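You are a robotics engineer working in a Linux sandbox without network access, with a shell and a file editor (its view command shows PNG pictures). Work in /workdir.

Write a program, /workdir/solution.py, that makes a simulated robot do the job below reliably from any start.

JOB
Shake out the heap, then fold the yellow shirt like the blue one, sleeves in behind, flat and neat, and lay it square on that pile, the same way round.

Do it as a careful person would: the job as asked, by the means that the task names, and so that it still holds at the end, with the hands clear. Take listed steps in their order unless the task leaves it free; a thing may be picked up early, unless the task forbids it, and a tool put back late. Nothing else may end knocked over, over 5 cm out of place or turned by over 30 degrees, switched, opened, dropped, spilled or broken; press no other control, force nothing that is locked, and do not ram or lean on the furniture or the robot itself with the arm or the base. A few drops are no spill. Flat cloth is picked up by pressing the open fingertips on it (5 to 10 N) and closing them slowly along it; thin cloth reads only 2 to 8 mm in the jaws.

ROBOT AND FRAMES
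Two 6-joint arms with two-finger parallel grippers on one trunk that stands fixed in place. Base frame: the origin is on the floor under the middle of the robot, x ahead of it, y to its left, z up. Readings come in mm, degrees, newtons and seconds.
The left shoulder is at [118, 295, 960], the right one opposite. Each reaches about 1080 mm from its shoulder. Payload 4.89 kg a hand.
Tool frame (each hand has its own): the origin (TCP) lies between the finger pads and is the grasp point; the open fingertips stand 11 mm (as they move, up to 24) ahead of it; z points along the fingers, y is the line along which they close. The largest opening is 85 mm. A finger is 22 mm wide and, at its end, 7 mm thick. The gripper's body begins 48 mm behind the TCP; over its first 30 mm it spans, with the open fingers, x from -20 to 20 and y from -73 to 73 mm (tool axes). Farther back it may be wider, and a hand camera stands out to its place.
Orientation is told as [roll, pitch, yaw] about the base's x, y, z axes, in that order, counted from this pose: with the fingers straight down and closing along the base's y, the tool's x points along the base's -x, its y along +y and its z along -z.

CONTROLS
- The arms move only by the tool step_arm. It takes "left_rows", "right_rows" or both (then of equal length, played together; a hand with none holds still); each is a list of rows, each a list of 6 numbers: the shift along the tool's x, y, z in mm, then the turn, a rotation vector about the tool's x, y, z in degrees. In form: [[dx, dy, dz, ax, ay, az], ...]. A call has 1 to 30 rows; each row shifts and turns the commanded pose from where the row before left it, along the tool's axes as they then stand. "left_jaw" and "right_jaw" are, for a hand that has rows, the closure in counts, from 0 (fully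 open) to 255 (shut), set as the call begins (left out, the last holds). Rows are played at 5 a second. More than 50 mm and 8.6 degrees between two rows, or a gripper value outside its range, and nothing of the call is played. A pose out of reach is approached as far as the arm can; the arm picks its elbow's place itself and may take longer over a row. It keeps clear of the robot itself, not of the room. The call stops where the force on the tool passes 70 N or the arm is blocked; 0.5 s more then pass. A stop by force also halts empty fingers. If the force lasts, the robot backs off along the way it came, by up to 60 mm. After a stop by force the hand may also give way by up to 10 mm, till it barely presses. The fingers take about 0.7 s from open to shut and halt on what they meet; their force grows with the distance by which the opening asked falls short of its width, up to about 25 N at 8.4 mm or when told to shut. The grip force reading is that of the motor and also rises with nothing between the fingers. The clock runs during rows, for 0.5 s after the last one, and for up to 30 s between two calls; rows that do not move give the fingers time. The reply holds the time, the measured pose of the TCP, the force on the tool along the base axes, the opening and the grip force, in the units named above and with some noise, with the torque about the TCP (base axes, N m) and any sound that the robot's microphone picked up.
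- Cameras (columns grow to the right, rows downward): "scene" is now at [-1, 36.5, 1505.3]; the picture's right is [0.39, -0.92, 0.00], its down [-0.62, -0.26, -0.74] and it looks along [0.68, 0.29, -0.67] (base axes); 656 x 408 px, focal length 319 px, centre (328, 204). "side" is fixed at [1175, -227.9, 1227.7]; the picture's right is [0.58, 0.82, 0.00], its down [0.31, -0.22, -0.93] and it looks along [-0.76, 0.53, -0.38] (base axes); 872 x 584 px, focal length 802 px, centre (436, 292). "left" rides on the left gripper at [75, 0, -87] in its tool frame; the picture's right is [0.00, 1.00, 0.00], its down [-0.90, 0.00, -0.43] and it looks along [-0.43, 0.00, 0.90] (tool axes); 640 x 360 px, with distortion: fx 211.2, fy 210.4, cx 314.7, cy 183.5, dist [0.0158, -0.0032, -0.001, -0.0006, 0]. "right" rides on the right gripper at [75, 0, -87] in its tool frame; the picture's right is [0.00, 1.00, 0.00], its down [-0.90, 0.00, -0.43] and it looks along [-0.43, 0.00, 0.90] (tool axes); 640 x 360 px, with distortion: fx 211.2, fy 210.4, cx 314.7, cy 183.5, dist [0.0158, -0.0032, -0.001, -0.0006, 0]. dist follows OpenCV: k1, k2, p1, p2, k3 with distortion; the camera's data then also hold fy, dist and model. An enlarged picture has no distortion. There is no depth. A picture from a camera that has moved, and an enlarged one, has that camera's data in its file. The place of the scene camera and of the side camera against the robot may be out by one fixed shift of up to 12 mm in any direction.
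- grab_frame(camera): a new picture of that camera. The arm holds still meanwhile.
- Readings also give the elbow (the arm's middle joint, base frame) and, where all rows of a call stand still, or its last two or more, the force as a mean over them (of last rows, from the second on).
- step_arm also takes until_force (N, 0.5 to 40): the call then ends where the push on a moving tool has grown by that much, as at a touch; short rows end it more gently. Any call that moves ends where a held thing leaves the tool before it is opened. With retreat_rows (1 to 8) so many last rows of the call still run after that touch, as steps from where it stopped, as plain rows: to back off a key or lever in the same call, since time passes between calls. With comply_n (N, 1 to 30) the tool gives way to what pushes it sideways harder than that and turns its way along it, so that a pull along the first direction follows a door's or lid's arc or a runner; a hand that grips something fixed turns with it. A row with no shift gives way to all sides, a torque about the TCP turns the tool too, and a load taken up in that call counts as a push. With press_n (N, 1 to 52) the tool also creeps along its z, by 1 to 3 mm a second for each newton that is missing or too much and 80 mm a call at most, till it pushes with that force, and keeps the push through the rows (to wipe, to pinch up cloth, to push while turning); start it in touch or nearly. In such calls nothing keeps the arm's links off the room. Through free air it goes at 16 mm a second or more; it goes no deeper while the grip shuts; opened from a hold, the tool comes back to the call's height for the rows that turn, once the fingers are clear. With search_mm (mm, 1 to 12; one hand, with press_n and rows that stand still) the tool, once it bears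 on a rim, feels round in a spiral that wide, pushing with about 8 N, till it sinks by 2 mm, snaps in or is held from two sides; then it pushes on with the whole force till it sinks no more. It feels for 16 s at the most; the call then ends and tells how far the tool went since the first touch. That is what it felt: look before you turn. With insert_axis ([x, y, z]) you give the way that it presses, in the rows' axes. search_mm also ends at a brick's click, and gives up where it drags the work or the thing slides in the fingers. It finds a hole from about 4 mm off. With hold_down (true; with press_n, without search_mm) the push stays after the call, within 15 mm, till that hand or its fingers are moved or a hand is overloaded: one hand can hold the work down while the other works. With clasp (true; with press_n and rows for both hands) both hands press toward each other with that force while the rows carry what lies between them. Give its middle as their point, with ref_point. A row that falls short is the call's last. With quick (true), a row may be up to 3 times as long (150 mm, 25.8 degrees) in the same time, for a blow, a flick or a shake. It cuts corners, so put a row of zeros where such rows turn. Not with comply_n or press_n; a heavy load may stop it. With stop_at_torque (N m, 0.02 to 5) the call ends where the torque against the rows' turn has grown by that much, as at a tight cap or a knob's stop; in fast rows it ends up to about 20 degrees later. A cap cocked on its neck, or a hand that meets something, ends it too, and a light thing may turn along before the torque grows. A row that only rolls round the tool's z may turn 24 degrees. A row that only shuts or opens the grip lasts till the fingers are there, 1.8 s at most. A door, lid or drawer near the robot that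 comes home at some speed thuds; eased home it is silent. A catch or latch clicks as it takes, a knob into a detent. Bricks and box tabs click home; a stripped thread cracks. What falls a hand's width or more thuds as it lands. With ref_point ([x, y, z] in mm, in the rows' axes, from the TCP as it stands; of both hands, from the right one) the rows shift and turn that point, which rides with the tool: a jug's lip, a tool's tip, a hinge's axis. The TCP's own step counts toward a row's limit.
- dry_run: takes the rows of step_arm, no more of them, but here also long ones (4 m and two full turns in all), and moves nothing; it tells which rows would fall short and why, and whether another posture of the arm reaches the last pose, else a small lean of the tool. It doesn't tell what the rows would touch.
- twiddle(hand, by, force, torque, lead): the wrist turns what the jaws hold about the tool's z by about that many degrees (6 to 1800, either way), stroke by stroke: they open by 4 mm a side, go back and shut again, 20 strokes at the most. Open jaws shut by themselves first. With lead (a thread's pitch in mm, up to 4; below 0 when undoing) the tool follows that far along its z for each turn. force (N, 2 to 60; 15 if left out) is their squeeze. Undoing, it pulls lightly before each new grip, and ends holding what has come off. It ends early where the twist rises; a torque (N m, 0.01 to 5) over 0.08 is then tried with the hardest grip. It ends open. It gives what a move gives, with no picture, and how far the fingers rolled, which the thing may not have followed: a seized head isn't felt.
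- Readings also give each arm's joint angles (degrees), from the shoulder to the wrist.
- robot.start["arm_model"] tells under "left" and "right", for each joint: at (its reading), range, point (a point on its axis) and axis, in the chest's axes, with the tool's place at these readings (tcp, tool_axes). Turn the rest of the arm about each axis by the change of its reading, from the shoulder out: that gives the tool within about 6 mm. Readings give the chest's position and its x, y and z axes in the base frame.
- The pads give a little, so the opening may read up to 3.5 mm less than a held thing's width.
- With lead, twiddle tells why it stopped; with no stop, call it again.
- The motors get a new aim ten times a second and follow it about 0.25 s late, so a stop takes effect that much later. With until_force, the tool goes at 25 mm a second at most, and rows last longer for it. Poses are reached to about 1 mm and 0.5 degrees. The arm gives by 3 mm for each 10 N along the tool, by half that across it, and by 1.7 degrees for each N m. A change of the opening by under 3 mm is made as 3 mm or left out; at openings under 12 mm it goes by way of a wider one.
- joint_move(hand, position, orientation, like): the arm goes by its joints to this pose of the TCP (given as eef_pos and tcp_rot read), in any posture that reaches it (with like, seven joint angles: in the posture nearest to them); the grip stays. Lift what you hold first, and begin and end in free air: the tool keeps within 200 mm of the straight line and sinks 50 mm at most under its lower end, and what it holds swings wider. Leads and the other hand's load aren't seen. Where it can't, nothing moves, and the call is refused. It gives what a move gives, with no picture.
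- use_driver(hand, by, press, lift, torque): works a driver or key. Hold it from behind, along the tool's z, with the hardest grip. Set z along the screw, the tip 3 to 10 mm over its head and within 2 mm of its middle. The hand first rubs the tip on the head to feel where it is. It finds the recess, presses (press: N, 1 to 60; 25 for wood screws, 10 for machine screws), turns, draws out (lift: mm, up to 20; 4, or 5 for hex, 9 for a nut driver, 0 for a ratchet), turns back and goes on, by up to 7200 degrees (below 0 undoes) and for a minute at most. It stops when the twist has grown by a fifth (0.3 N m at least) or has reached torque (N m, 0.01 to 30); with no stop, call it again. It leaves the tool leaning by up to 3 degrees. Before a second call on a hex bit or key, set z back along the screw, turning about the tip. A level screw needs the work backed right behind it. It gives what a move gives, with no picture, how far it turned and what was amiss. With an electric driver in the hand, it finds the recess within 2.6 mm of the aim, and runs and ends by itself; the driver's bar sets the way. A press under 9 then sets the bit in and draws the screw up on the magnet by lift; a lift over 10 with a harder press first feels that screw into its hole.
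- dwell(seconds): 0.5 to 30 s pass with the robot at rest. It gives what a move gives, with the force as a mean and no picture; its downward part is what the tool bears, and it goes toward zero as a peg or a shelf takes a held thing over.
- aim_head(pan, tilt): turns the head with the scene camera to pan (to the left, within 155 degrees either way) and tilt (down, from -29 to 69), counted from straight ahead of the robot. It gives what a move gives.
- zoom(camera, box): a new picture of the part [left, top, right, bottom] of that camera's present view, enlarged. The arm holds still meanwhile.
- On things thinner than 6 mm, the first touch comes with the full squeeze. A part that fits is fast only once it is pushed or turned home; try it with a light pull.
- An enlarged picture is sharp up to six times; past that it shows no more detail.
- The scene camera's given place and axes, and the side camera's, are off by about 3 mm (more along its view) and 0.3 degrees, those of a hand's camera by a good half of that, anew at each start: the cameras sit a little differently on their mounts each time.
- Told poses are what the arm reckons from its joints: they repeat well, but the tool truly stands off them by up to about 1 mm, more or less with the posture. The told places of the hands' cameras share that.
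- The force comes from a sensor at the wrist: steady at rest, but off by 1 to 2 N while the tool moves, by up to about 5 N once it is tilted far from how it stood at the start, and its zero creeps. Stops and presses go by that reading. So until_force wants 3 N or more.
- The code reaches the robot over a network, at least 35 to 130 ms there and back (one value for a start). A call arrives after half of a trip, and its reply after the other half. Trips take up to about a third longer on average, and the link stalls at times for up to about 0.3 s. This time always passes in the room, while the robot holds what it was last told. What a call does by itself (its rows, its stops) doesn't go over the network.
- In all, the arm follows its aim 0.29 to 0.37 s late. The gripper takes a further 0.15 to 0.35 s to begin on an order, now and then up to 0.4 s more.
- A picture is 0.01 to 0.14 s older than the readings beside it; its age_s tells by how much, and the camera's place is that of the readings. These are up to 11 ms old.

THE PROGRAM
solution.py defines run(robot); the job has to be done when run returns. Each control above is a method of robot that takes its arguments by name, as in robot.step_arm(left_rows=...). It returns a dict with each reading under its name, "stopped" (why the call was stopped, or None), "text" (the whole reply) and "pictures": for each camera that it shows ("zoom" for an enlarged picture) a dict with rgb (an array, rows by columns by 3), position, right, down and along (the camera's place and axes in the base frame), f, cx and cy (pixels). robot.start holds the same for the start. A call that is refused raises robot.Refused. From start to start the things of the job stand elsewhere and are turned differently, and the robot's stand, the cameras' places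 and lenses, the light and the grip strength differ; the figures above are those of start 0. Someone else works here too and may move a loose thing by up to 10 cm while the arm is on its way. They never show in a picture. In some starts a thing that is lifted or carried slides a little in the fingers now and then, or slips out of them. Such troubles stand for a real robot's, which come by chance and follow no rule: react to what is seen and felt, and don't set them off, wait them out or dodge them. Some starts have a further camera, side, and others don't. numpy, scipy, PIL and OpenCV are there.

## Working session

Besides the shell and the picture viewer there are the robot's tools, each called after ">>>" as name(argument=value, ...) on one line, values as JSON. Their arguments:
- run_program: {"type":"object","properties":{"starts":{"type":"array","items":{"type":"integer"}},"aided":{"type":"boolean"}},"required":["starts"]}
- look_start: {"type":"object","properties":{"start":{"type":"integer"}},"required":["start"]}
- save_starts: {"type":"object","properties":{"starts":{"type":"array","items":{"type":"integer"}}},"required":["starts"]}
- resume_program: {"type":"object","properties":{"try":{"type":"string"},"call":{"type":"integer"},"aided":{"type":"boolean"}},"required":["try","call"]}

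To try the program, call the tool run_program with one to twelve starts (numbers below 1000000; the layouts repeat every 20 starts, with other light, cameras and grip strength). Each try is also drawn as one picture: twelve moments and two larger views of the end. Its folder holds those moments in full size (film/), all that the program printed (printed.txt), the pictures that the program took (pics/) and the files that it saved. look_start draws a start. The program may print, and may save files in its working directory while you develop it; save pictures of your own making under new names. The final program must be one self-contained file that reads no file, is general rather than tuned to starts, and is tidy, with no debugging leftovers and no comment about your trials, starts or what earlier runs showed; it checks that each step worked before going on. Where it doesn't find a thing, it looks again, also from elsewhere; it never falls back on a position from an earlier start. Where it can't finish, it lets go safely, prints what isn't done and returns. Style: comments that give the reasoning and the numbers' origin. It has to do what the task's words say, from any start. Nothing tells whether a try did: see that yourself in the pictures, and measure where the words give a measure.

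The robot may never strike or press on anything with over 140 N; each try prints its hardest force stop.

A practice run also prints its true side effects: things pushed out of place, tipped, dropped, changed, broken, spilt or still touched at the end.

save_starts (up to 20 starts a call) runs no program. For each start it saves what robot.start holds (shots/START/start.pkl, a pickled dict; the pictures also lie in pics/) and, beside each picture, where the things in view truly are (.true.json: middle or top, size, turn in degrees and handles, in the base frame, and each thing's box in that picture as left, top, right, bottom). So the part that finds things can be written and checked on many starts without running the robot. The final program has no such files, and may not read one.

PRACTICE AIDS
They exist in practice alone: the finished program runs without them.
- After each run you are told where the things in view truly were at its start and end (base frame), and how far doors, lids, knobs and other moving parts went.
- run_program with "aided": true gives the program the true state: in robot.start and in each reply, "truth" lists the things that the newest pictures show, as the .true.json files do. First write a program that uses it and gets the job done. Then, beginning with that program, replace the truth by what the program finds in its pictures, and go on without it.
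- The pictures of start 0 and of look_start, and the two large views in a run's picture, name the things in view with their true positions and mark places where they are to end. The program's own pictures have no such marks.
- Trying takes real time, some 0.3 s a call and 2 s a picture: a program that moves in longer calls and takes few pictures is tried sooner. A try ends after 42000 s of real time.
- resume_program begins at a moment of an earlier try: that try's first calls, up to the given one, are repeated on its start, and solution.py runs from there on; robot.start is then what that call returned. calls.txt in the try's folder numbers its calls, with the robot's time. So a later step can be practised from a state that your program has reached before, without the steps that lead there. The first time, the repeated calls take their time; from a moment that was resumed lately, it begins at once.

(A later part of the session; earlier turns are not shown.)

```bash
cd /workdir; cat src/a_core.py; cat src/c_job.py
```

```text
import itertools

import cv2
import numpy as np
from scipy import ndimage
from scipy.spatial.distance import cdist
from scipy.spatial.transform import Rotation

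HANDS = ("left", "right")
SIDE = {"left": 1, "right": -1}
OTHER = {"left": "right", "right": "left"}
UP = np.array([0.0, 0.0, 1.0])
FINGERS_DOWN = np.diag([-1.0, 1.0, -1.0])
TIPS = 24.0  # the shut fingertips stand this far ahead of the TCP
WIDE = 85.0  # the largest opening


class Setback(Exception):
    """A step did not work out; the text says which."""


# ---------------------------------------------------------------- geometry

def vec(*numbers):
    return np.array(numbers, float)


def norm(v):
    return float(np.linalg.norm(v))


def level(heading):
    """The horizontal unit vector with this heading (degrees from ahead to the left)."""
    angle = np.radians(heading)
    return np.stack([np.cos(angle), np.sin(angle), 0 * angle], axis=-1)


def heading_of(v):
    return np.degrees(np.arctan2(v[..., 1], v[..., 0]))


def nearest(angle, to, period=360):
    """The angle, give or take whole periods, that lies nearest to another."""
    return to + (angle - to + period / 2) % period - period / 2


def at_height(point, z):
    return vec(point[0], point[1], z)


def pose(point, heading=0.0, lean=0.0, tilt=0.0):
    """A hand's pose as six numbers, which can be added and blended. The point is that of
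    the shut fingertips. The jaws close across `heading`, with the camera behind. From
    straight down, the tips are swung forward by `lean`, which leaves both at one height,
    and to the left by `tilt`."""
    return vec(*point, heading, lean, tilt)


def half_turned(poses):
    """The same poses of the fingers, with the camera on the other side."""
    return poses * (1, 1, 1, 1, -1, -1) + (0, 0, 0, 180, 0, 0)


def axes_of(poses):
    angles = poses[..., [3, 5, 4]] * (1, 1, -1)
    return Rotation.from_euler("ZXY", angles, degrees=True).as_matrix() @ FINGERS_DOWN


def ahead(start, distance):
    """The pose that far on along the fingers."""
    return start + pose(distance * axes_of(start)[:, 2])


class Frame:
    """A place and a heading. On the shirt: the hem's middle, and the way to the collar."""

    def __init__(self, origin, heading):
        self.origin, self.heading = origin, float(heading)

    def at(self, along, right=0.0, up=0.0):
        return (self.origin + along * level(self.heading) + right * level(self.heading - 90)
                + up * UP)

    def local(self, points):
        return [(points - self.origin) @ level(self.heading - angle) for angle in (0, 90)]

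    def moved(self, along, right=0.0, turn=0.0):
        return Frame(self.at(along, right), self.heading + turn)


def shoulder(hand):
    """Where the arm's first two axes cross, after arm_model."""
    return vec(60, 420 * SIDE[hand], 960)


class Postures:
    """An arm's elbow-up postures for a list of poses. The lengths are those of arm_model."""

    # Balls that cover the arm: two knuckles, the camera and the gripper's body (tool axes,
    # from the fingertips), then two on the wrist, four on the forearm, four on the upper arm.
    ON_HAND = np.array([(0, 45, -86), (0, -45, -86), (72, 0, -124), (0, 0, -149), (0, 0, -209)])
    RADII = np.array([26, 26, 30, 42, 42] + [58] * 6 + [66] * 4)

    def __init__(self, hand, poses):
        points, axes, base = poses[:, :3], axes_of(poses), shoulder(hand)
        flange = points - (242 + TIPS) * axes[..., 2]
        radius = np.maximum(np.hypot(*(flange - base).T[:2]), 135)
        heading = heading_of(flange - base) + SIDE[hand] * np.degrees(np.arcsin(134 / radius))
        out, across = level(heading), level(heading + 90)
        link = np.cross(axes[..., 2], across)
        freedom = np.linalg.norm(link, axis=1)
        link /= np.maximum(freedom, 1e-6)[:, None]
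        wrist = flange - 100 * link
        forward, above = np.sum((wrist - base) * out, axis=1), wrist[:, 2] - base[2]
        self.stretch = np.hypot(forward, above)
        cosine = (425 ** 2 + self.stretch ** 2 - 392 ** 2) / (2 * 425 * self.stretch)
        rise = (np.arctan2(above, forward) + np.arccos(np.clip(cosine, -1, 1)))[:, None]
        elbow = base + 425 * (np.cos(rise) * out + np.sin(rise) * UP)
        forearm_end = wrist + 127 * SIDE[hand] * across
        self.balls = np.stack([points + axes @ ball for ball in self.ON_HAND] + [flange, wrist]
                              + [forearm_end + share * (elbow - forearm_end)
                                 for share in (0, .2, .45, .7)]
                              + [base - 138 * SIDE[hand] * across + share * (elbow - base)
                                 for share in (.25, .5, .75, 1)], axis=1)
        roll = np.degrees(np.arccos(np.clip(-np.sum(link * axes[..., 0], axis=1), -1, 1)))
        # Short of the straight arm (817 mm), the folded one, the wrist's singular posture
        # and the end of its roll (172 degrees).
        self.reachable = (self.stretch < 809) & (self.stretch > 200) & (freedom > .3) & (roll < 169)
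        self.easy = self.reachable & (self.stretch < 796) & (freedom > .45) & (roll < 160)

    @classmethod
    def gaps(cls, first, second):
        """The clearance between each of one arm's postures and each of the other's."""
        apart = cdist(first.reshape(-1, 3), second.reshape(-1, 3))
        apart = apart.reshape(len(first), -1, len(second), len(cls.RADII))
        return ((apart - cls.RADII).min(3) - cls.RADII[:, None]).min(1)


# ---------------------------------------------------------------- moving

class Rig:
    """The robot, moved by poses in the base frame, clear of the table and the pile."""

    def __init__(self, robot):
        self.robot = robot
        self.reading = robot.start
        self.aim = {hand: self.measured(hand) for hand in HANDS}
        self.table = -np.inf  # the table's height, once it has been felt
        self.pile = None
        self.overview = None

    def measured(self, hand):
        swing = Rotation.from_euler("xyz", self.reading[hand + "_tcp_rot"], degrees=True)
        heading, tilt, pitch = swing.as_euler("ZXY", degrees=True)
        tcp = vec(*self.reading[hand + "_eef_pos"])
        heading = nearest(heading, heading_of(tcp - shoulder(hand)))
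        return ahead(pose(tcp, heading, -pitch, tilt), TIPS)

    def opening(self, hand):
        return self.reading[hand + "_gripper_width"]

    def holds(self, *hands):
        """Shut on nothing the jaws read 0; one layer of cloth is about a millimetre."""
        return all(0.6 < self.opening(hand) < 38 for hand in hands)

    def headroom(self, balls):
        """For each posture, how far the arm behind the fingers is from the table and pile."""
        room = balls[..., 2] - self.table
        if self.pile:
            above = np.maximum(balls[..., 2] - self.pile.middle[2], 0)
            room = np.minimum(room, np.hypot(self.pile.distance(balls), above))
        return (room - Postures.RADII).min(1)

    def settle(self, wishes, touching=False):
        """The poses that lean least from the wished ones while both arms reach and stay
        clear, and the sum of the squared leans. Hands that are touching get no further
        tilt, as that would lift one fingertip."""
        changes = np.array([pose((0, 0, 0), 0, lean, tilt) for lean in range(-72, 73, 6)
                            for tilt in ([0] if touching else range(-45, 46, 15))
                            if abs(lean) <= 48 or not touching])
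        costs = changes[:, 4] ** 2 + 2 * changes[:, 5] ** 2
        choices = []
        for hand, wish in wishes.items():
            arm = Postures(hand, wish + changes)
            good = np.flatnonzero(arm.easy & (self.headroom(arm.balls) > 9))
            good = good[np.argsort(costs[good], kind="stable")[:36]]
            if not len(good):
                return None, np.inf
            choices.append((good, arm.balls[good]))
        total = costs[choices[0][0]]
        if len(choices) == 2:
            total = total[:, None] + costs[choices[1][0]]
            total[Postures.gaps(choices[0][1], choices[1][1]) < 18] = np.inf
        best = np.unravel_index(np.argmin(total), total.shape)
        return {hand: wishes[hand] + changes[good[index]]
                for hand, (good, _), index in zip(wishes, choices, best)}, total[best]

    def plan(self, ways, touching=(), empty=False):
        """Settle each stop of the hands' ways; `touching` numbers the stops on the cloth.
        Hands that are still empty may do it all turned half round. None if nothing fits."""
        best, least = None, np.inf
        for turns in itertools.product({False, empty}, repeat=len(ways)):
            turned = {}
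            for (hand, way), turn in zip(ways.items(), turns):
                turned[hand] = way = half_turned(np.array(way)) if turn else np.array(way)
                about = heading_of(way[0, :3] - shoulder(hand)) if empty else self.aim[hand][3]
                way[:, 3] += nearest(way[0, 3], about) - way[0, 3]
            # A wrist that has far to roll costs time: 90 degrees count as 13 of lean.
            cost = sum(2 * abs(way[0, 3] - self.aim[hand][3]) for hand, way in turned.items())
            stops = []
            for index, wishes in enumerate(zip(*turned.values())):
                stop, price = self.settle(dict(zip(ways, wishes)), index in touching)
                stops.append(stop)
                cost += price * (1 if index in touching else .2)
                if cost >= least:
                    break
            else:
                best, least = {hand: [stop[hand] for stop in stops] for hand in ways}, cost
        return best

    def tracks(self, ways, speed, smooth=1, wait=0, rest=0):
        """One pose a row for each hand, in step through the stops at up to `speed` mm/s.
        `smooth` averages the progress over so many rows: over one period of its swing,
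        that leaves hanging cloth at rest. `wait` and `rest` rows stand still at the
        beginning and at the end."""
        legs = max(len(way) for way in ways.values())
        ways = {hand: np.array([self.aim[hand], *way] + [way[-1]] * (legs - len(way)))
                for hand, way in ways.items()}
        steps = np.diff(np.array(list(ways.values())), axis=1)
        turning = np.abs(steps[..., 3:]).sum(2)
        # The TCP's step counts, which a turn about the tips adds to: 0.42 mm a degree.
        rows = np.maximum(np.linalg.norm(steps[..., :3], axis=2) * 5 / speed,
                          turning / (22 if speed > 230 else 8.4)).max(0)
        marks = np.concatenate([[0], np.cumsum(np.maximum(rows, 1e-3))])
        count = int(np.ceil(marks[-1]))
        pace = np.convolve(np.full(count, marks[-1] / count), np.full(smooth, 1 / smooth))
        progress = np.cumsum(np.pad(pace, (wait, rest)))
        return {hand: np.stack([np.interp(progress, marks, column) for column in way.T], axis=1)
                for hand, way in ways.items()}

    def clear(self, tracks):
        """Whether the arms can follow the tracks without meeting anything."""
        count = len(next(iter(tracks.values())))
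        arms = {hand: Postures(hand, tracks.get(hand, np.tile(self.aim[hand], (count, 1))))
                for hand in HANDS}
        return (Postures.gaps(arms["left"].balls, arms["right"].balls).diagonal().min() > -4
                and all(arms[hand].reachable.all() and self.headroom(arms[hand].balls).min() > 0
                        for hand in tracks))

    def play(self, tracks, jaws=None, pressing=False, **options):
        """Play the tracks; `jaws` gives openings in mm. Tells whether the hands got to the end."""
        for first in range(0, len(next(iter(tracks.values()))), 30):
            order = dict(options)
            for hand, track in tracks.items():
                poses = np.array([self.aim[hand], *track[first:first + 30]])
                axes = axes_of(poses)
                back = axes[:-1].transpose(0, 2, 1)
                shifts = back @ np.diff(poses[:, :3] - TIPS * axes[..., 2], axis=0)[..., None]
                turns = Rotation.from_matrix(back @ axes[1:]).as_rotvec(degrees=True)
                order[hand + "_rows"] = np.hstack([shifts[..., 0], turns]).tolist()
                self.aim[hand] = poses[-1]
                if jaws and hand in jaws:
                    order[hand + "_jaw"] = int(round(255 * (1 - jaws[hand] / WIDE)))
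            self.reading = self.robot.step_arm(**order)
            arrived = not self.reading["stopped"]
            for hand in tracks:
                # Rows count from the commanded pose. That is the aim unless the call was cut
                # short; under a push it lies deeper than the hand by what the arm gives.
                now = self.measured(hand)
                now[3] = nearest(now[3], self.aim[hand][3])
                miss, twist = norm((now - self.aim[hand])[:3]), norm((now - self.aim[hand])[3:])
                if "press_n" in options and not self.reading["stopped"]:
                    self.aim[hand] = ahead(now, .35 * options["press_n"])
                elif self.reading["stopped"] or twist > 2 or miss > (12 if pressing else 2.5):
                    self.aim[hand] = now
                arrived = arrived and miss < 20 and twist < 8
            if not arrived:
                return False
        return True

    def repaired(self, ways):
        """The ways, if need be with settled stops put in between till they are clear."""
        for _ in range(3):
            if not ways or self.clear(self.tracks(ways, 240)):
                return ways
            ways = self.plan({hand: [stop for last, coming in zip([self.aim[hand], *way], way)
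                                     for stop in ((last + coming) / 2, coming)]
                              for hand, way in ways.items()})
        return None

    def move(self, ways, speed=230, jaws=None, smooth=1, wait=0, rest=0, **options):
        """Move the hands through their stops. Tells whether they got to the end."""
        ways = self.repaired(ways)
        if not ways:
            raise Setback("the arms found no clear way")
        if speed > 230:
            options["quick"] = True
        return self.play(self.tracks(ways, speed, smooth, wait, rest), jaws, **options)

    def travel(self, ways, jaws=None):
        """Take empty hands along their ways: together if that is clear, else in turns."""
        for first in (None, *ways):
            order = {hand: way if not first else way + [way[-1]] if hand == first else
                     [way[0]] + way for hand, way in ways.items()}
            if self.clear(self.tracks(order, 240)):
                return self.move(order, 620, jaws)
        return self.move(ways, 620, jaws)

    def grip(self, jaws, rows=5, **options):
        """Set the openings. Five rows cover the gripper's delay and its stroke."""
        sway = np.outer(np.arange(rows)[::-1] % 2, pose((.3, 0, 0)))
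        self.play({hand: self.aim[hand] + sway for hand in jaws}, jaws, **options)

    def picture(self, camera):
        return View(self.robot.grab_frame(camera=camera)["pictures"][camera])

    def turn_head(self, pan, tilt):
        self.robot.aim_head(pan=float(pan), tilt=float(tilt))
        self.overview = self.picture("scene")

    def close_up(self, points):
        """An enlarged picture from the head that takes in all these points."""
        pixels = self.overview.pixels(np.array(points))
        size = vec(*self.overview.rgb.shape[1::-1])
        low, high = np.clip(pixels.min(0), 0, size - 40), np.clip(pixels.max(0), 40, size)
        box = [int(number) for number in (*low, *high)]
        return View(self.robot.zoom(camera="scene", box=box)["pictures"]["zoom"])


# ---------------------------------------------------------------- the job

HANG = vec(700, 80, 1590)  # as high as both arms reach, in full view of the head
# Heading and lean of a hand that holds the cloth up there, and of one that takes its end.
HOLD = {"left": (-25, 75), "right": (40, 85)}
TAKE = {"left": (-22, 72), "right": (55, 72)}


def both(value):
    return {hand: value for hand in HANDS}


def by_hand(stops):
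    """From a list of stops, each with a pose for every hand, to a way for every hand."""
    return {hand: [stop[hand] for stop in stops] for hand in stops[0]}


def raised(start, height):
    return start + pose(height * UP)


class Job:
    def __init__(self, robot):
        self.rig = Rig(robot)
        self.edge = 480.0  # the x of the table's near edge; until it is seen, where hands wait
        self.hem = None  # the frame of the shirt as it lies

    # ---- looking round

    def aside(self, hand):
        """Out of the cameras' way, but over the table in case cloth clings to the hand."""
        return pose((max(self.edge + 20, 470), {"left": 720, "right": -230}[hand], 1080),
                    {"left": 0, "right": 30}[hand])

    def go(self, goals, jaws=None):
        """Send empty hands to these poses by way of free air; a hand with none steps aside."""
        rig, ways = self.rig, {}
        for hand in HANDS:
            start, goal = rig.aim[hand], goals.get(hand, self.aside(hand))
            ways[hand] = [raised(end, max(rig.table + 110 - end[2], 0)) for end in (start, goal)]
            ways[hand].append(goal)
        if not rig.travel(ways, jaws):
            raise Setback("a hand was stopped on its way")

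    def look_down(self, hand, target, heading, height=540):
        """A picture from above, with `target` 16 degrees over the picture's middle, clear
        of the fingers. Where the arm can't get right above, it looks from nearer by."""
        for back in range(0, 700, 30):
            eye = pose(target + height * UP - back * level(heading), heading,
                       np.degrees(np.arctan2(back, height)) + 16 - 25.5)
            stand = eye + pose(axes_of(eye) @ vec(-75, 0, 87 + TIPS))
            if Postures(hand, stand[None]).easy[0]:
                self.go({hand: stand}, {hand: WIDE})
                return self.rig.picture(hand)
        raise Setback("a thing lies out of the arms' reach")

    def feel_height(self, hand, point):
        """Lower the shut fingertips from `point` till they touch."""
        rig = self.rig
        start = rig.settle({hand: pose(point, heading_of(point - shoulder(hand)))}, True)[0]
        if not start:
            raise Setback("a thing lies out of the arms' reach")
        self.go(start, {hand: 0})
        rig.play(rig.tracks({hand: [raised(start[hand], -140)]}, 25), until_force=3)
        if not rig.reading["stopped"]:
            raise Setback("nothing was felt under the hand")
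        touch = rig.measured(hand)
        return touch[2] - 11 * abs(np.sin(np.radians(touch[4])))

    def overview(self, colour, z):
        """The middle of the largest patch of a colour, as the head sees it at height z.
        The robot's own blue caps are off the table."""
        self.go({})
        for pan in (18, -15, 45):
            if pan != 18:
                self.rig.turn_head(pan, 38)
            grid = workspace(z)
            mask = opened(colour(self.rig.picture("scene").colours(grid)), 5)
            labels, _ = ndimage.label(mask)
            rim = np.concatenate([labels[0], labels[-1], labels[:, 0], labels[:, -1]])
            points = grid[largest(mask & ~np.isin(labels, rim) if colour is blue else mask)]
            if pan != 18:
                self.rig.turn_head(18, 38)
            if len(points) > 300:
                return points.mean(0)
        raise Setback(f"the {colour.__name__} shirt was not found")

    def survey(self):
        """Find the table's height and near edge, and the pile."""
        rig = self.rig
        self.go({})
        rig.turn_head(18, 38)
        for y in (260, 0, 520):
            self.go({"left": pose((570, y, 1170), 0, 0)})
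            view = rig.picture("left")
            height = height_of_laundry(rig.overview, view)
            if height:
                break
        else:
            raise Setback("the shirts were not found")
        heap, pile = self.overview(yellow, height), self.overview(blue, height)
        grid, bare = bare_top(view, height - 40, heap)
        spots = grid[ndimage.binary_erosion(bare, disc(29)) & (grid[..., 1] > 100)]
        if not len(spots):
            raise Setback("no bare place was found on the table")
        spot = spots[np.argmin(np.linalg.norm(spots - vec(550, 600, height), axis=1))]
        rig.table = self.feel_height("left", at_height(spot, height + 10))
        grid, bare = bare_top(view, rig.table, heap)
        self.edge = float(np.median(grid[np.argmax(bare, axis=0), 0, 0][bare.any(0)]))
        self.find_pile(pile)
        pile, rig.pile = rig.pile.middle, None
        self.find_pile(at_height(pile, self.feel_height("right", pile + 35 * UP)))

    def find_pile(self, near):
        for heading, height in ((20, 340), (50, 480), (-10, 480)):
            pile = Pile.seen_in(self.look_down("right", near, heading, height), near)
            if pile:
                self.rig.pile = pile
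                return
            near = self.overview(blue, near[2])
        raise Setback("the pile could not be made out")

    # ---- from the heap to both cuffs
    # Whatever it hangs from, a long-sleeved shirt's lowest point is a cuff or a corner of
    # the hem; from either of those, the lowest is a cuff.

    @staticmethod
    def lookout(hand, z):
        return ahead(pose(at_height(HANG, z), *TAKE[hand]), -140)

    @staticmethod
    def holding(hand, point):
        return ahead(pose(point, *HOLD[hand]), TIPS)

    def lift_heap(self, attempt):
        """Take the heap well inside its outline, each time elsewhere, and hang it up.
        Returns the hand that has it."""
        rig = self.rig
        near = self.overview(yellow, rig.table + 25)
        hand = "left" if near[1] > -20 else "right"
        heading = -20 * SIDE[hand]
        cloth = Cloth(self.look_down(hand, near, heading, 380), near)
        if cloth.area < 5000:
            return None
        depth = cloth.depth(cloth.mask & (rig.pile.distance(cloth.grid) > 0))
        inside = cloth.grid[depth >= min(depth.max() * .8, 35)]
        wanted = inside.mean(0) + min(attempt, 1) * 50 * level(100 * attempt)
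        spot = inside[np.argmin(np.linalg.norm(inside - wanted, axis=1))]
        way = rig.plan({hand: [pose(at_height(spot, rig.table + z), heading) for z in (90, 22)]})
        if not way:
            raise Setback("the shirt lies out of reach")
        self.go({hand: way[hand][0]}, {hand: 42})
        rig.move(way, 120)
        rig.grip({hand: 0})
        if not rig.holds(hand):
            return None
        free = OTHER[hand]
        stand = self.lookout(free, 1200)
        rig.move({hand: [pose(at_height(spot, rig.table + 310), heading, 24),
                         self.holding(hand, HANG)],
                  free: [.7 * rig.aim[free] + .3 * stand, stand]}, 500, {free: WIDE}, smooth=5)
        return hand

    def take_lowest(self, holder):
        """The free hand takes the lowest end. Returns the hands' distance."""
        rig, hand = self.rig, OTHER[holder]
        for attempt in range(5):
            head = rig.close_up([HANG + vec(0, y, z) for y in (-170, 170) for z in (-150, -850)])
            ends = hanging_ends(head, HANG)
            if not ends or not rig.holds(holder):
                return None
            end, width = lowest_end(head, rig.picture(hand), HANG)
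            if end is None or end[2] > ends[0][0][2] + 110:
                rig.move({hand: [self.lookout(hand, max(ends[0][0][2], rig.table + 150))]}, 500)
                continue
            end[2] = max(end[2] + 10, rig.table + 135)
            if width > 58:  # two ends side by side: take one of them
                end += 38 * level(TAKE[hand][0] + 90 + 180 * attempt)
            grasp = ahead(pose(end, *TAKE[hand]), TIPS + 4)
            rig.move(rig.plan({hand: [ahead(grasp, -80), grasp]}))
            rig.grip({hand: 0}, 6)
            if rig.holds(*HANDS):
                return norm((rig.aim[hand] - rig.aim[holder])[:3])
            rig.move({hand: [ahead(rig.aim[hand], -75), self.lookout(hand, end[2])]},
                     jaws={hand: WIDE}, rest=3)
        return None

    def hand_over(self, holder, distance):
        """Let the cloth down onto the other hand, which then hangs it up."""
        rig, hand = self.rig, OTHER[holder]
        gap, side = min(.8 * distance, 300), SIDE[holder]
        top = self.holding(hand, vec(700, 200, 1330))
        low = pose(top[:3] + gap * vec(0, .9 * side, -.3), -50 * side, 45)
        rising, sinking = (rig.aim[hand] + top) / 2, (rig.aim[holder] + low) / 2
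        sinking[:3] = rising[:3] + gap * vec(0, .75 * side, .6)
        rig.move(rig.plan({hand: [rising, top], holder: [sinking, low]}), 450)
        rig.grip({holder: WIDE}, 3)
        away, stand = ahead(rig.aim[holder], -90), self.lookout(holder, rig.table + 160)
        rig.move({hand: [raised(top, 40), self.holding(hand, at_height(HANG, 1400)),
                         self.holding(hand, HANG)],
                  holder: [away, .6 * away + .4 * stand, stand]}, 520, smooth=7)

    def take_cuffs(self, attempt):
        """Returns the span from cuff to cuff. No other two points lie over 640 mm apart."""
        holder = self.lift_heap(attempt)
        for _ in range(4):
            span = holder and self.take_lowest(holder)
            if not span:
                break
            if span > 640:
                return span
            self.hand_over(holder, span)
            holder = OTHER[holder]
        raise Setback("the cuffs were not caught")

    # ---- shaking out

    @staticmethod
    def cuff_stop(middle, span, slope=0, lean=45):
        """The hands `span` apart, the left one higher by `slope` degrees."""
        half = span / 2 * vec(0, *level(slope)[:2])
        return {"left": pose(middle + half, -35, lean), "right": pose(middle - half, 50, lean)}

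    def carry(self, stops, speed, **options):
        """Move what the hands hold through the stops, and make sure they still have it."""
        ways = by_hand(stops)
        for hand, way in ways.items():
            if abs(nearest(way[0][3] - self.rig.aim[hand][3], 0)) > 90:
                ways[hand] = half_turned(np.array(way))
        arrived = self.rig.move(self.rig.plan(ways), speed, **options)
        if not self.rig.holds(*stops[0]):
            raise Setback("the shirt slipped out of the fingers")
        if not arrived:
            raise Setback("a hand was stopped on its way")

    def snap(self, middle, span, sways):
        """Let the shirt sag and snap it taut, once for each sway along x."""
        rig, stops = self.rig, []
        for sway in sways:
            stops += [self.cuff_stop(middle + vec(share * sway, 0, z), span - slack)
                      for share, z, slack in ((0, 0, 110), (-.8, -50, 220), (-.8, -50, 220),
                                              (0, 25, 0), (.8, 25, 0))]
        stops += [self.cuff_stop(middle, span)] * 2
        rig.play({hand: np.array(way) for hand, way in by_hand(stops).items()}, quick=True)
        if not rig.holds(*HANDS):
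            raise Setback("the shirt slipped out of the fingers")

    def shake_out(self, span):
        """Spread the sleeves and shake till the body hangs free. It may have come to
        ride on the line of the sleeves; then tipping that line the other way throws it off."""
        rig, middle = self.rig, vec(690, 200, 1230)
        upright = 90 * np.sign(rig.aim["left"][2] - rig.aim["right"][2])
        start, end, stops = dict(rig.aim), self.cuff_stop(middle, span), []
        for share in (.25, .5, .75):
            centre = (1 - share) * (start["left"] + start["right"])[:3] / 2 + share * middle
            stops.append(self.cuff_stop(centre, .96 * span, (1 - share) * upright))
            for hand in HANDS:
                stops[-1][hand][3:] = ((1 - share) * start[hand] + share * end[hand])[3:]
        self.carry(stops + [end], 400)
        for attempt in range(5):
            if attempt and attempt % 2 == V("tip_parity", 0):
                self.carry([self.cuff_stop(middle - vec(0, 120, 0) * share, .97 * span,
                                           -.8 * share * upright, 45 + 30 * share)
                            for share in (.33, .67, 1, .67, .33, 0)], 450, smooth=2)
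                upright = -upright
            self.snap(middle, span, (70, -70, 70, 70) if attempt else (40, -40))
            view = rig.close_up([middle + vec(0, y, z) for y in (-300, 300) for z in (20, -420)])
            if hem_hangs_free(view, rig.aim["left"][:3], rig.aim["right"][:3]):
                return
        raise Setback("the body stayed wound round the sleeves")

    def lay_by_cuffs(self, span):
        """Touch the hem down and draw the body out from it, away from the robot."""
        rig = self.rig
        spot = vec(max(self.edge + 30, 520), max(rig.pile.middle[1] + 410, 280), rig.table)
        self.carry([self.cuff_stop(spot + vec(x, 0, z), span - slack, lean=lean)
                    for x, z, slack, lean in ((10, 440, 20, 45), (10, 340, 20, 45),
                                              (290, 130, 30, 30), (380, 80, 190, 0))],
                   330, smooth=3)
        rig.grip(both(WIDE), 3)
        # A cuff may cling to a finger: flick it off, then rise straight.
        rig.play({hand: np.array([rig.aim[hand] + pose((0, SIDE[hand] * y, z)) for y, z in
                                  ((-25, 45), (35, 10), (-25, 60), (35, 25), (0, 110))])
                  for hand in HANDS}, quick=True)
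        self.hem = Frame(spot + vec(100, 0, 0), 0)
```

```bash
cd /workdir; cat src/d_fold.py
```

```text
    # ---- pinching and letting go

    @staticmethod
    def on_cloth(stop, surface, opening):
        """The stop at the height at which its lowest edge just meets `surface`. The tips
        swing back on an arc, by 13 mm when wide open."""
        lean = np.radians(stop[4])
        back = 13 * (opening / WIDE) ** 2.7
        return raised(stop, surface - stop[2] + 11 * abs(np.sin(lean)) - back * np.cos(lean))

    def pinch(self, stops, opening, layers):
        """Press the open fingertips on the cloth at the first stop and shut them along it,
        with the wrists so that the other stops can follow. A pressed layer is 1.3 mm thick."""
        rig = self.rig
        ways = rig.plan(by_hand(stops), touching=[0], empty=True)
        if not ways:
            raise Setback("the shirt lies out of reach")

        def above(height, hands):
            return {hand: self.on_cloth(ways[hand][0], ways[hand][0][2] + 1.3 * layers + height,
                                        opening) for hand in hands}

        hands = list(ways)
        self.go(above(22, hands), dict.fromkeys(hands, opening))
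        for force in (7, 10):
            rig.move(by_hand([above(-2, hands)]), 60, pressing=True)
            rig.play({hand: np.array([rig.aim[hand]] * 2) for hand in hands},
                     dict.fromkeys(hands, 0), press_n=force)
            hands = [hand for hand in hands if not rig.holds(hand)]
            if not hands:
                return
            opening += 14
            rig.move(by_hand([above(22, hands)]), 60)
            rig.grip(dict.fromkeys(hands, opening), 2)
        raise Setback("the cloth could not be pinched")

    def let_go(self, opening, slide):
        """Open a little, slide off the cloth low down, which strokes its edge flat, and rise."""
        rig = self.rig
        rig.grip(both(opening), 2)
        rig.move(rig.plan({hand: [rig.aim[hand] + pose(slide + 4 * UP),
                                  rig.aim[hand] + pose(1.2 * slide + 60 * UP)] for hand in HANDS}),
                 150)

    @staticmethod
    def pair(middle, facing, span, trail=0.0, slope=0.0):
        """Both hands on a line that lies across `facing`, closing across that line. The tips
        are swung toward `facing` by `trail` degrees, and the left hand is higher by `slope`."""
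        across, rise, _ = span / 2 * level(slope)
        half = across * level(facing + 90) + rise * UP
        return {hand: pose(middle + SIDE[hand] * half, facing + 90, slope, -trail)
                for hand in HANDS}

    def look_at(self, point, height=450):
        heading = nearest(self.hem.heading, 0, 90) if abs(self.hem.heading) > 45 else 0
        return Cloth(self.look_down("left", point, heading, height), point)

    def beside_pile(self, x, half_width, gap):
        """The place on the table at this x that is farthest to the right while a line
        along x through it stays clear of the pile."""
        line = np.linspace(-1, 1, 15)[:, None] * vec(half_width, 0, 0)
        place = vec(x, 500, self.rig.table)
        while place[1] > 20 and self.rig.pile.distance(place + line).min() > gap:
            place[1] -= 5
        return place

    # ---- laying it out face up

    def find_hem(self, cloth):
        """Set the frame on the hem's corners."""
        right, left = cloth.end_corners(self.hem.heading + 180)
        width = norm(left - right)
        log("hem", left, right, width)
        if not 190 < width < 330:
            raise Setback("the hem did not come to lie straight")
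        self.hem = Frame(at_height((left + right) / 2, self.rig.table),
                         nearest(heading_of(left - right) - 90, 0))
        return width

    def hang_by_hem(self):
        """Returns the hands' distance, and whether the shirt's front faces the robot."""
        rig = self.rig
        self.width = self.find_hem(self.look_at(self.hem.at(60, 0, 2), 430))
        hem, span, show = self.hem, self.width - 36, vec(700, 220, rig.table + 540)
        facing = nearest(hem.heading, -45, 180)
        self.pinch([self.pair(hem.at(11), facing, span),
                    self.pair(show - 200 * UP, -105, span, -30)], 34, 2)
        self.carry([self.pair(hem.at(11, 0, 40), facing, span),
                    self.pair(hem.at(90, 0, 260), facing, span),
                    self.pair((hem.at(90, 0, 380) + show) / 2 - vec(50, 0, 0), .6 * facing, span),
                    self.pair(show, 0, span)], 420, smooth=4, rest=2)
        left, right = rig.aim["left"][:3], rig.aim["right"][:3]
        view = rig.close_up([left + vec(0, 150, 0), right - vec(0, 150, 540)])
        mask, plain = hanging_sheet(view, left, right)
        drop = 3 * np.flatnonzero(mask.any(1)).max(initial=0)
        # The print on the chest is about 4000 mm2; the back is plain.
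        printed = 9 * np.sum(opened(mask & ~plain, 3)[:, 40:100])
        log("hang", drop, printed)
        if not 1.3 < drop / self.width < 2.1:
            raise Setback("the shirt did not hang straight from its hem")
        return span, printed > 900

    def lay_face_up(self, slant):
        """Hang the shirt by its hem and draw it out over the table, back first. It hangs
        askew by `slant` degrees, so that one sleeve falls clear of its shoulder."""
        span, front = self.hang_by_hem()
        if front:
            hem = Frame(self.beside_pile(max(self.edge + 155, 630), 130, 45), 88)
        else:
            hem = Frame(self.beside_pile(self.edge + 270, 230, 190) - vec(230, 0, 0), 15)
        facing, sign = hem.heading - 180 * front, -1 if front else 1
        track = hem.moved(10, 0, -slant)
        for run in range(440, 250, -30):
            stops = [self.pair(track.at(share * run, 0, z), facing - turn * slant, span,
                               sign * trail, sign * slope * slant)
                     for share, z, turn, slope, trail in (
                         (.9, 510, 1, 1, 15), (1, 430, 1, 1, 30), (.77, 240, .5, .85, 40),
                         (.3, 55, 0, .3, 45), (0, 11, 0, 0, 45))]
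            if all(self.rig.plan(by_hand([stop]), empty=True) for stop in stops[:3]):
                break
        halfway = (self.rig.aim["left"] + self.rig.aim["right"])[:3] / 4 + track.at(350, 0, 540) / 2
        self.carry([self.pair(halfway, (facing - slant) / 2, span, 0, sign * slant / 2), stops[0]],
                   330, smooth=4, rest=1)
        self.carry(stops[1:], 280, smooth=3)
        self.let_go(28, -35 * level(hem.heading))
        self.hem = hem

    def find_fold_line(self):
        """Where the line of the first fold meets the hem and the shoulder; None if that
        shoulder is hidden by its sleeve."""
        cloth = self.look_at(self.hem.at(220, 40, 3), 470)
        self.find_hem(cloth)
        corner = cloth.end_corners(self.hem.heading + 180)[0]
        hem = self.hem.moved(0, self.hem.local(corner)[1] - self.width / 2)
        neck, misfit = cloth.neck(hem, self.width)
        top = np.interp(self.half, *Cloth.NECKLINE.T[::-1])
        beyond = cloth.ends(neck, self.half + vec(-20, 0, 20))[1] - top
        log("neck", hem.local(neck.origin), neck.heading - hem.heading, misfit, beyond, cloth.area)
        if misfit > V("misfit", 4) or beyond.max() > 25:
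            return None
        return hem.at(cloth.ends(hem, [self.half])[0, 0], self.half), neck.at(top, self.half)

    # ---- folding
    # Cloth hangs straight down from a hand and then lies flat. So to leave a fold where it
    # belongs, the hand goes up and down at 45 degrees; on an arc it would roll the fold on.

    def tauten(self, middle, facing, span, trail):
        """Part the hands till the cloth between them pulls; returns their distance. 1.5 N
        keep the sag of a shirt that weighs under 1 N to 20 mm."""
        def pull():
            forces = [vec(*self.rig.reading[hand + "_ft_force"]) for hand in HANDS]
            return (forces[1] - forces[0]) @ level(facing + 90) / 2

        slack = pull()
        for more in (4, 10, 16, 22):
            self.carry([self.pair(middle, facing, span + more, trail)], 60, rest=2)
            log("pull", more, pull() - slack)
            if pull() - slack > 1.5:
                break
        return span + more

    def fold_first_side(self, bottom, top):
        """Hung from the fold's line, the side and its sleeve fall in behind the back. Drawn
        out toward the robot, the shirt then lies face down with them on top."""
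        rig = self.rig
        line = Frame((bottom + top) / 2, heading_of(top - bottom) - 90)
        span = norm(top - bottom) - 29
        x = max(self.edge + 35, 510)
        corner = self.beside_pile(x + 110, 110, 45) - vec(110, 0, 0)
        end = Frame(corner + vec(0, 14 + span / 2, 0), 0)
        # The lower sleeve touches down 70 mm toward the hem, so that it lies at its own slope.
        hang = end.at(300, 70, 530)
        self.pinch([self.pair(line.origin, line.heading, span), self.pair(hang, 0, span, 30)], 30, 2)
        self.carry([self.pair(line.at(0, 0, 40), line.heading, span),
                    self.pair(line.at(-60, 0, 250), line.heading, span + 2),
                    self.pair(line.at(-30, 0, 470), line.heading / 2, span + 2, 15),
                    self.pair(hang, 0, span - 8, 30)], 330, smooth=4, rest=2)
        span = self.tauten(hang, 0, span, 30)
        rig.close_up([hang + vec(0, 250, 20), hang - vec(0, 250, 500)])
        self.carry([self.pair(end.at(*place), 0, span, trail) for place, trail in (
            ((395, 70, 470), 45), ((405, 70, 420), 45), ((275, 0, 230), 45), ((65, 0, 40), 55),
            ((0, 0, 14), 55))], 260, smooth=3)
        self.let_go(24, vec(-32, 0, 0))
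        self.length = span + 25
        self.hem = Frame(corner + vec(self.half - 10, 0, 0), 90)

    def fold_second_side(self):
        """One hand turns the hem's corner in. The other takes the sleeve by its middle, so
        that the cuff trails and comes to lie on top, within the width."""
        cloth = self.look_at(self.hem.at(self.length / 2, 110, 5), 480)
        stations = np.linspace(.1, .9, 15) * self.length
        fold = squared(self.hem, stations, cloth.sides(self.hem, stations)[0])
        fold = fold.moved(np.median(cloth.ends(fold, range(60, 160, 20))[0]),
                          2 * self.half + V("second", -2))
        along, right = fold.local(cloth.points)
        flap, sleeve = cloth.sides(fold, [18])[1, 0] - 7, right.max()
        reach = min(sleeve / 2 + 12, 2 * self.half - 15)
        seam = cloth.ends(fold, [reach])[1, 0]
        log("second", fold.origin, fold.heading, flap, sleeve, seam, cloth.area)
        if not (10 < flap < 70 and .55 < sleeve / self.length < .95):
            raise Setback("the first side did not fold as it should")
        line = .68 * self.length
        stops = [{"left": pose(fold.at(*left), fold.heading),
                  "right": pose(fold.at(16, share * flap, z), fold.heading, 0, -trail)}
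                 for left, share, z, trail in (
                     ((seam - 28, reach, 0), 1, 0, 0),
                     ((line, .72 * reach, .3 * reach), .7, .6 * flap, 0),
                     ((line, 0, reach), .2, flap + 2, 15),
                     ((line, -.53 * reach, .55 * reach), -.55, .7 * flap + 3, 30),
                     ((line, -.92 * reach, 28), -.8, 14, V("corner_trail", 40)))]
        self.pinch(stops, 30, 2)
        self.carry(stops[1:], 200, smooth=2)
        self.let_go(24, 14 * level(fold.heading + 90))
        self.hem = fold.moved(0, -self.half)

    def measure_strip(self, length, height):
        """Square the frame to the strip. Returns its width, how far its sides stray from
        straight, and how far along its shoulders lie."""
        cloth = self.look_at(self.hem.at(length / 2, 0, height), 420)
        stations = np.linspace(.12, .86, 17) * length
        hem = squared(self.hem, stations, cloth.sides(self.hem, stations).mean(0))
        self.hem = hem = hem.moved(np.median(cloth.ends(hem, range(-60, 61, 20))[0]))
        left, right = cloth.sides(hem, stations)
        width = np.median(right - left)
        shoulders = cloth.ends(hem, vec(-1, 1) * (width / 2 - 20))[1]
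        log("strip", hem.origin, hem.heading, width, shoulders, left.round(), right.round())
        return width, abs(np.r_[-left, right] - width / 2).max(), shoulders.mean()

    def fold_in_half(self):
        """Take the hem to the shoulders. First the strip is drawn toward the pile, which
        brings the shoulders into the right arm's reach."""
        width, stray, length = self.measure_strip(self.length, 8)
        if abs(width - self.rig.pile.width) > V("wtol", 25) or stray > V("stol", 22):
            raise Setback("the sides did not fold straight")
        hem, span, facing = self.hem, width - 38, self.hem.heading - 180
        drawn = hem.moved(-130)
        stops = [self.pair(place, facing, span, trail) for place, trail in (
            (hem.at(12), 0), (hem.at(14, 0, 45), 0), (drawn.at(75, 0, 110), -20),
            (drawn.at(length / 2 - 15, 0, length / 2 - 18), 0),
            (drawn.at(length / 2 + 25, 0, length / 2 - 22), 20),
            (drawn.at(length - V("short", 30), 0, 24), 35))]
        self.pinch(stops, 32, 4)
        self.carry(stops[1:], 180, smooth=2)
        self.let_go(28, 28 * level(hem.heading))
        self.hem = drawn.moved(length / 2)

    def lay_on_pile(self):
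        """Pinched through shoulders and hem, the packet hangs as a shut pouch. It is drawn
        out over the pile from the fold to the collar, which turns it face up."""
        rig = self.rig
        self.find_pile(rig.pile.middle)
        width, stray, length = self.measure_strip(self.length / 2, 12)
        fold, span, facing = self.hem, width - 42, self.hem.heading - 180
        pile = Frame(rig.pile.middle, rig.pile.heading)
        held = length - 16
        near = -(length + 8) / 2
        stops = [self.pair(fold.at(held), facing, span),
                 self.pair(fold.at(held - 15, 0, 45), facing, span),
                 self.pair(fold.at(40, 0, held), facing, span),
                 self.pair(fold.at(10, 0, held + 100), facing + 20, span),
                 self.pair((fold.at(0, 0, held + 110) + pile.at(near, 0, held + 50)) / 2,
                           (facing + pile.heading) / 2 + 10, span),
                 self.pair(pile.at(near - 5, 0, held + 40), pile.heading, span)]
        stops += [self.pair(pile.at(near + along, 0, z), pile.heading, span, trail)
                  for along, z, trail in ((0, held - 8, 0), (.42 * held, .72 * held, -15),
                                          (held - 22, 48, -30), (held - 8, 22, -30))]
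        self.pinch(stops, V("last_opening", 40), 8)
        self.carry(stops[1:6], 220, smooth=4, rest=1)
        rig.close_up([pile.at(near, 150, 250), pile.at(near, -150, -60)])
        self.carry(stops[6:], 150, smooth=2)
        rig.close_up([pile.at(150, 150, 100), pile.at(-150, -150, -20), pile.at(-150, 150, -20)])
        self.let_go(36, V("sweep", 30) * level(pile.heading))
        self.hem = pile

    def inspect(self):
        rig = self.rig
        top = rig.pile.middle + 8 * UP
        cloth = Cloth(self.look_down("right", top, 20, 340), top)
        along, right = self.hem.local(cloth.points)
        log("final", [along.min(), along.max(), right.min(), right.max()], cloth.area,
            cloth.ends(self.hem, range(-60, 61, 30)).round(),
            cloth.sides(self.hem, range(-60, 61, 30)).round())
        self.go({})
        rig.close_up([top + vec(x, y, 0) for x in (-150, 150) for y in (-150, 150)])

    def fold_and_stack(self):
        # A fold's round edge takes up 5 mm of the cloth on either side.
        self.half = self.rig.pile.width / 2 + V("half", -3)
        for slant in (V("slant", 20), 28):
            self.lay_face_up(slant)
            line = self.find_fold_line()
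            if line:
                break
        else:
            raise Setback("the shoulder did not come to lie clear")
        self.fold_first_side(*line)
        self.fold_second_side()
        self.fold_in_half()
        self.lay_on_pile()
        self.inspect()


def run(robot):
    job = Job(robot)
    job.survey()
    span = job.take_cuffs(0)
    job.shake_out(span)
    job.lay_by_cuffs(span)
    job.fold_and_stack()
```

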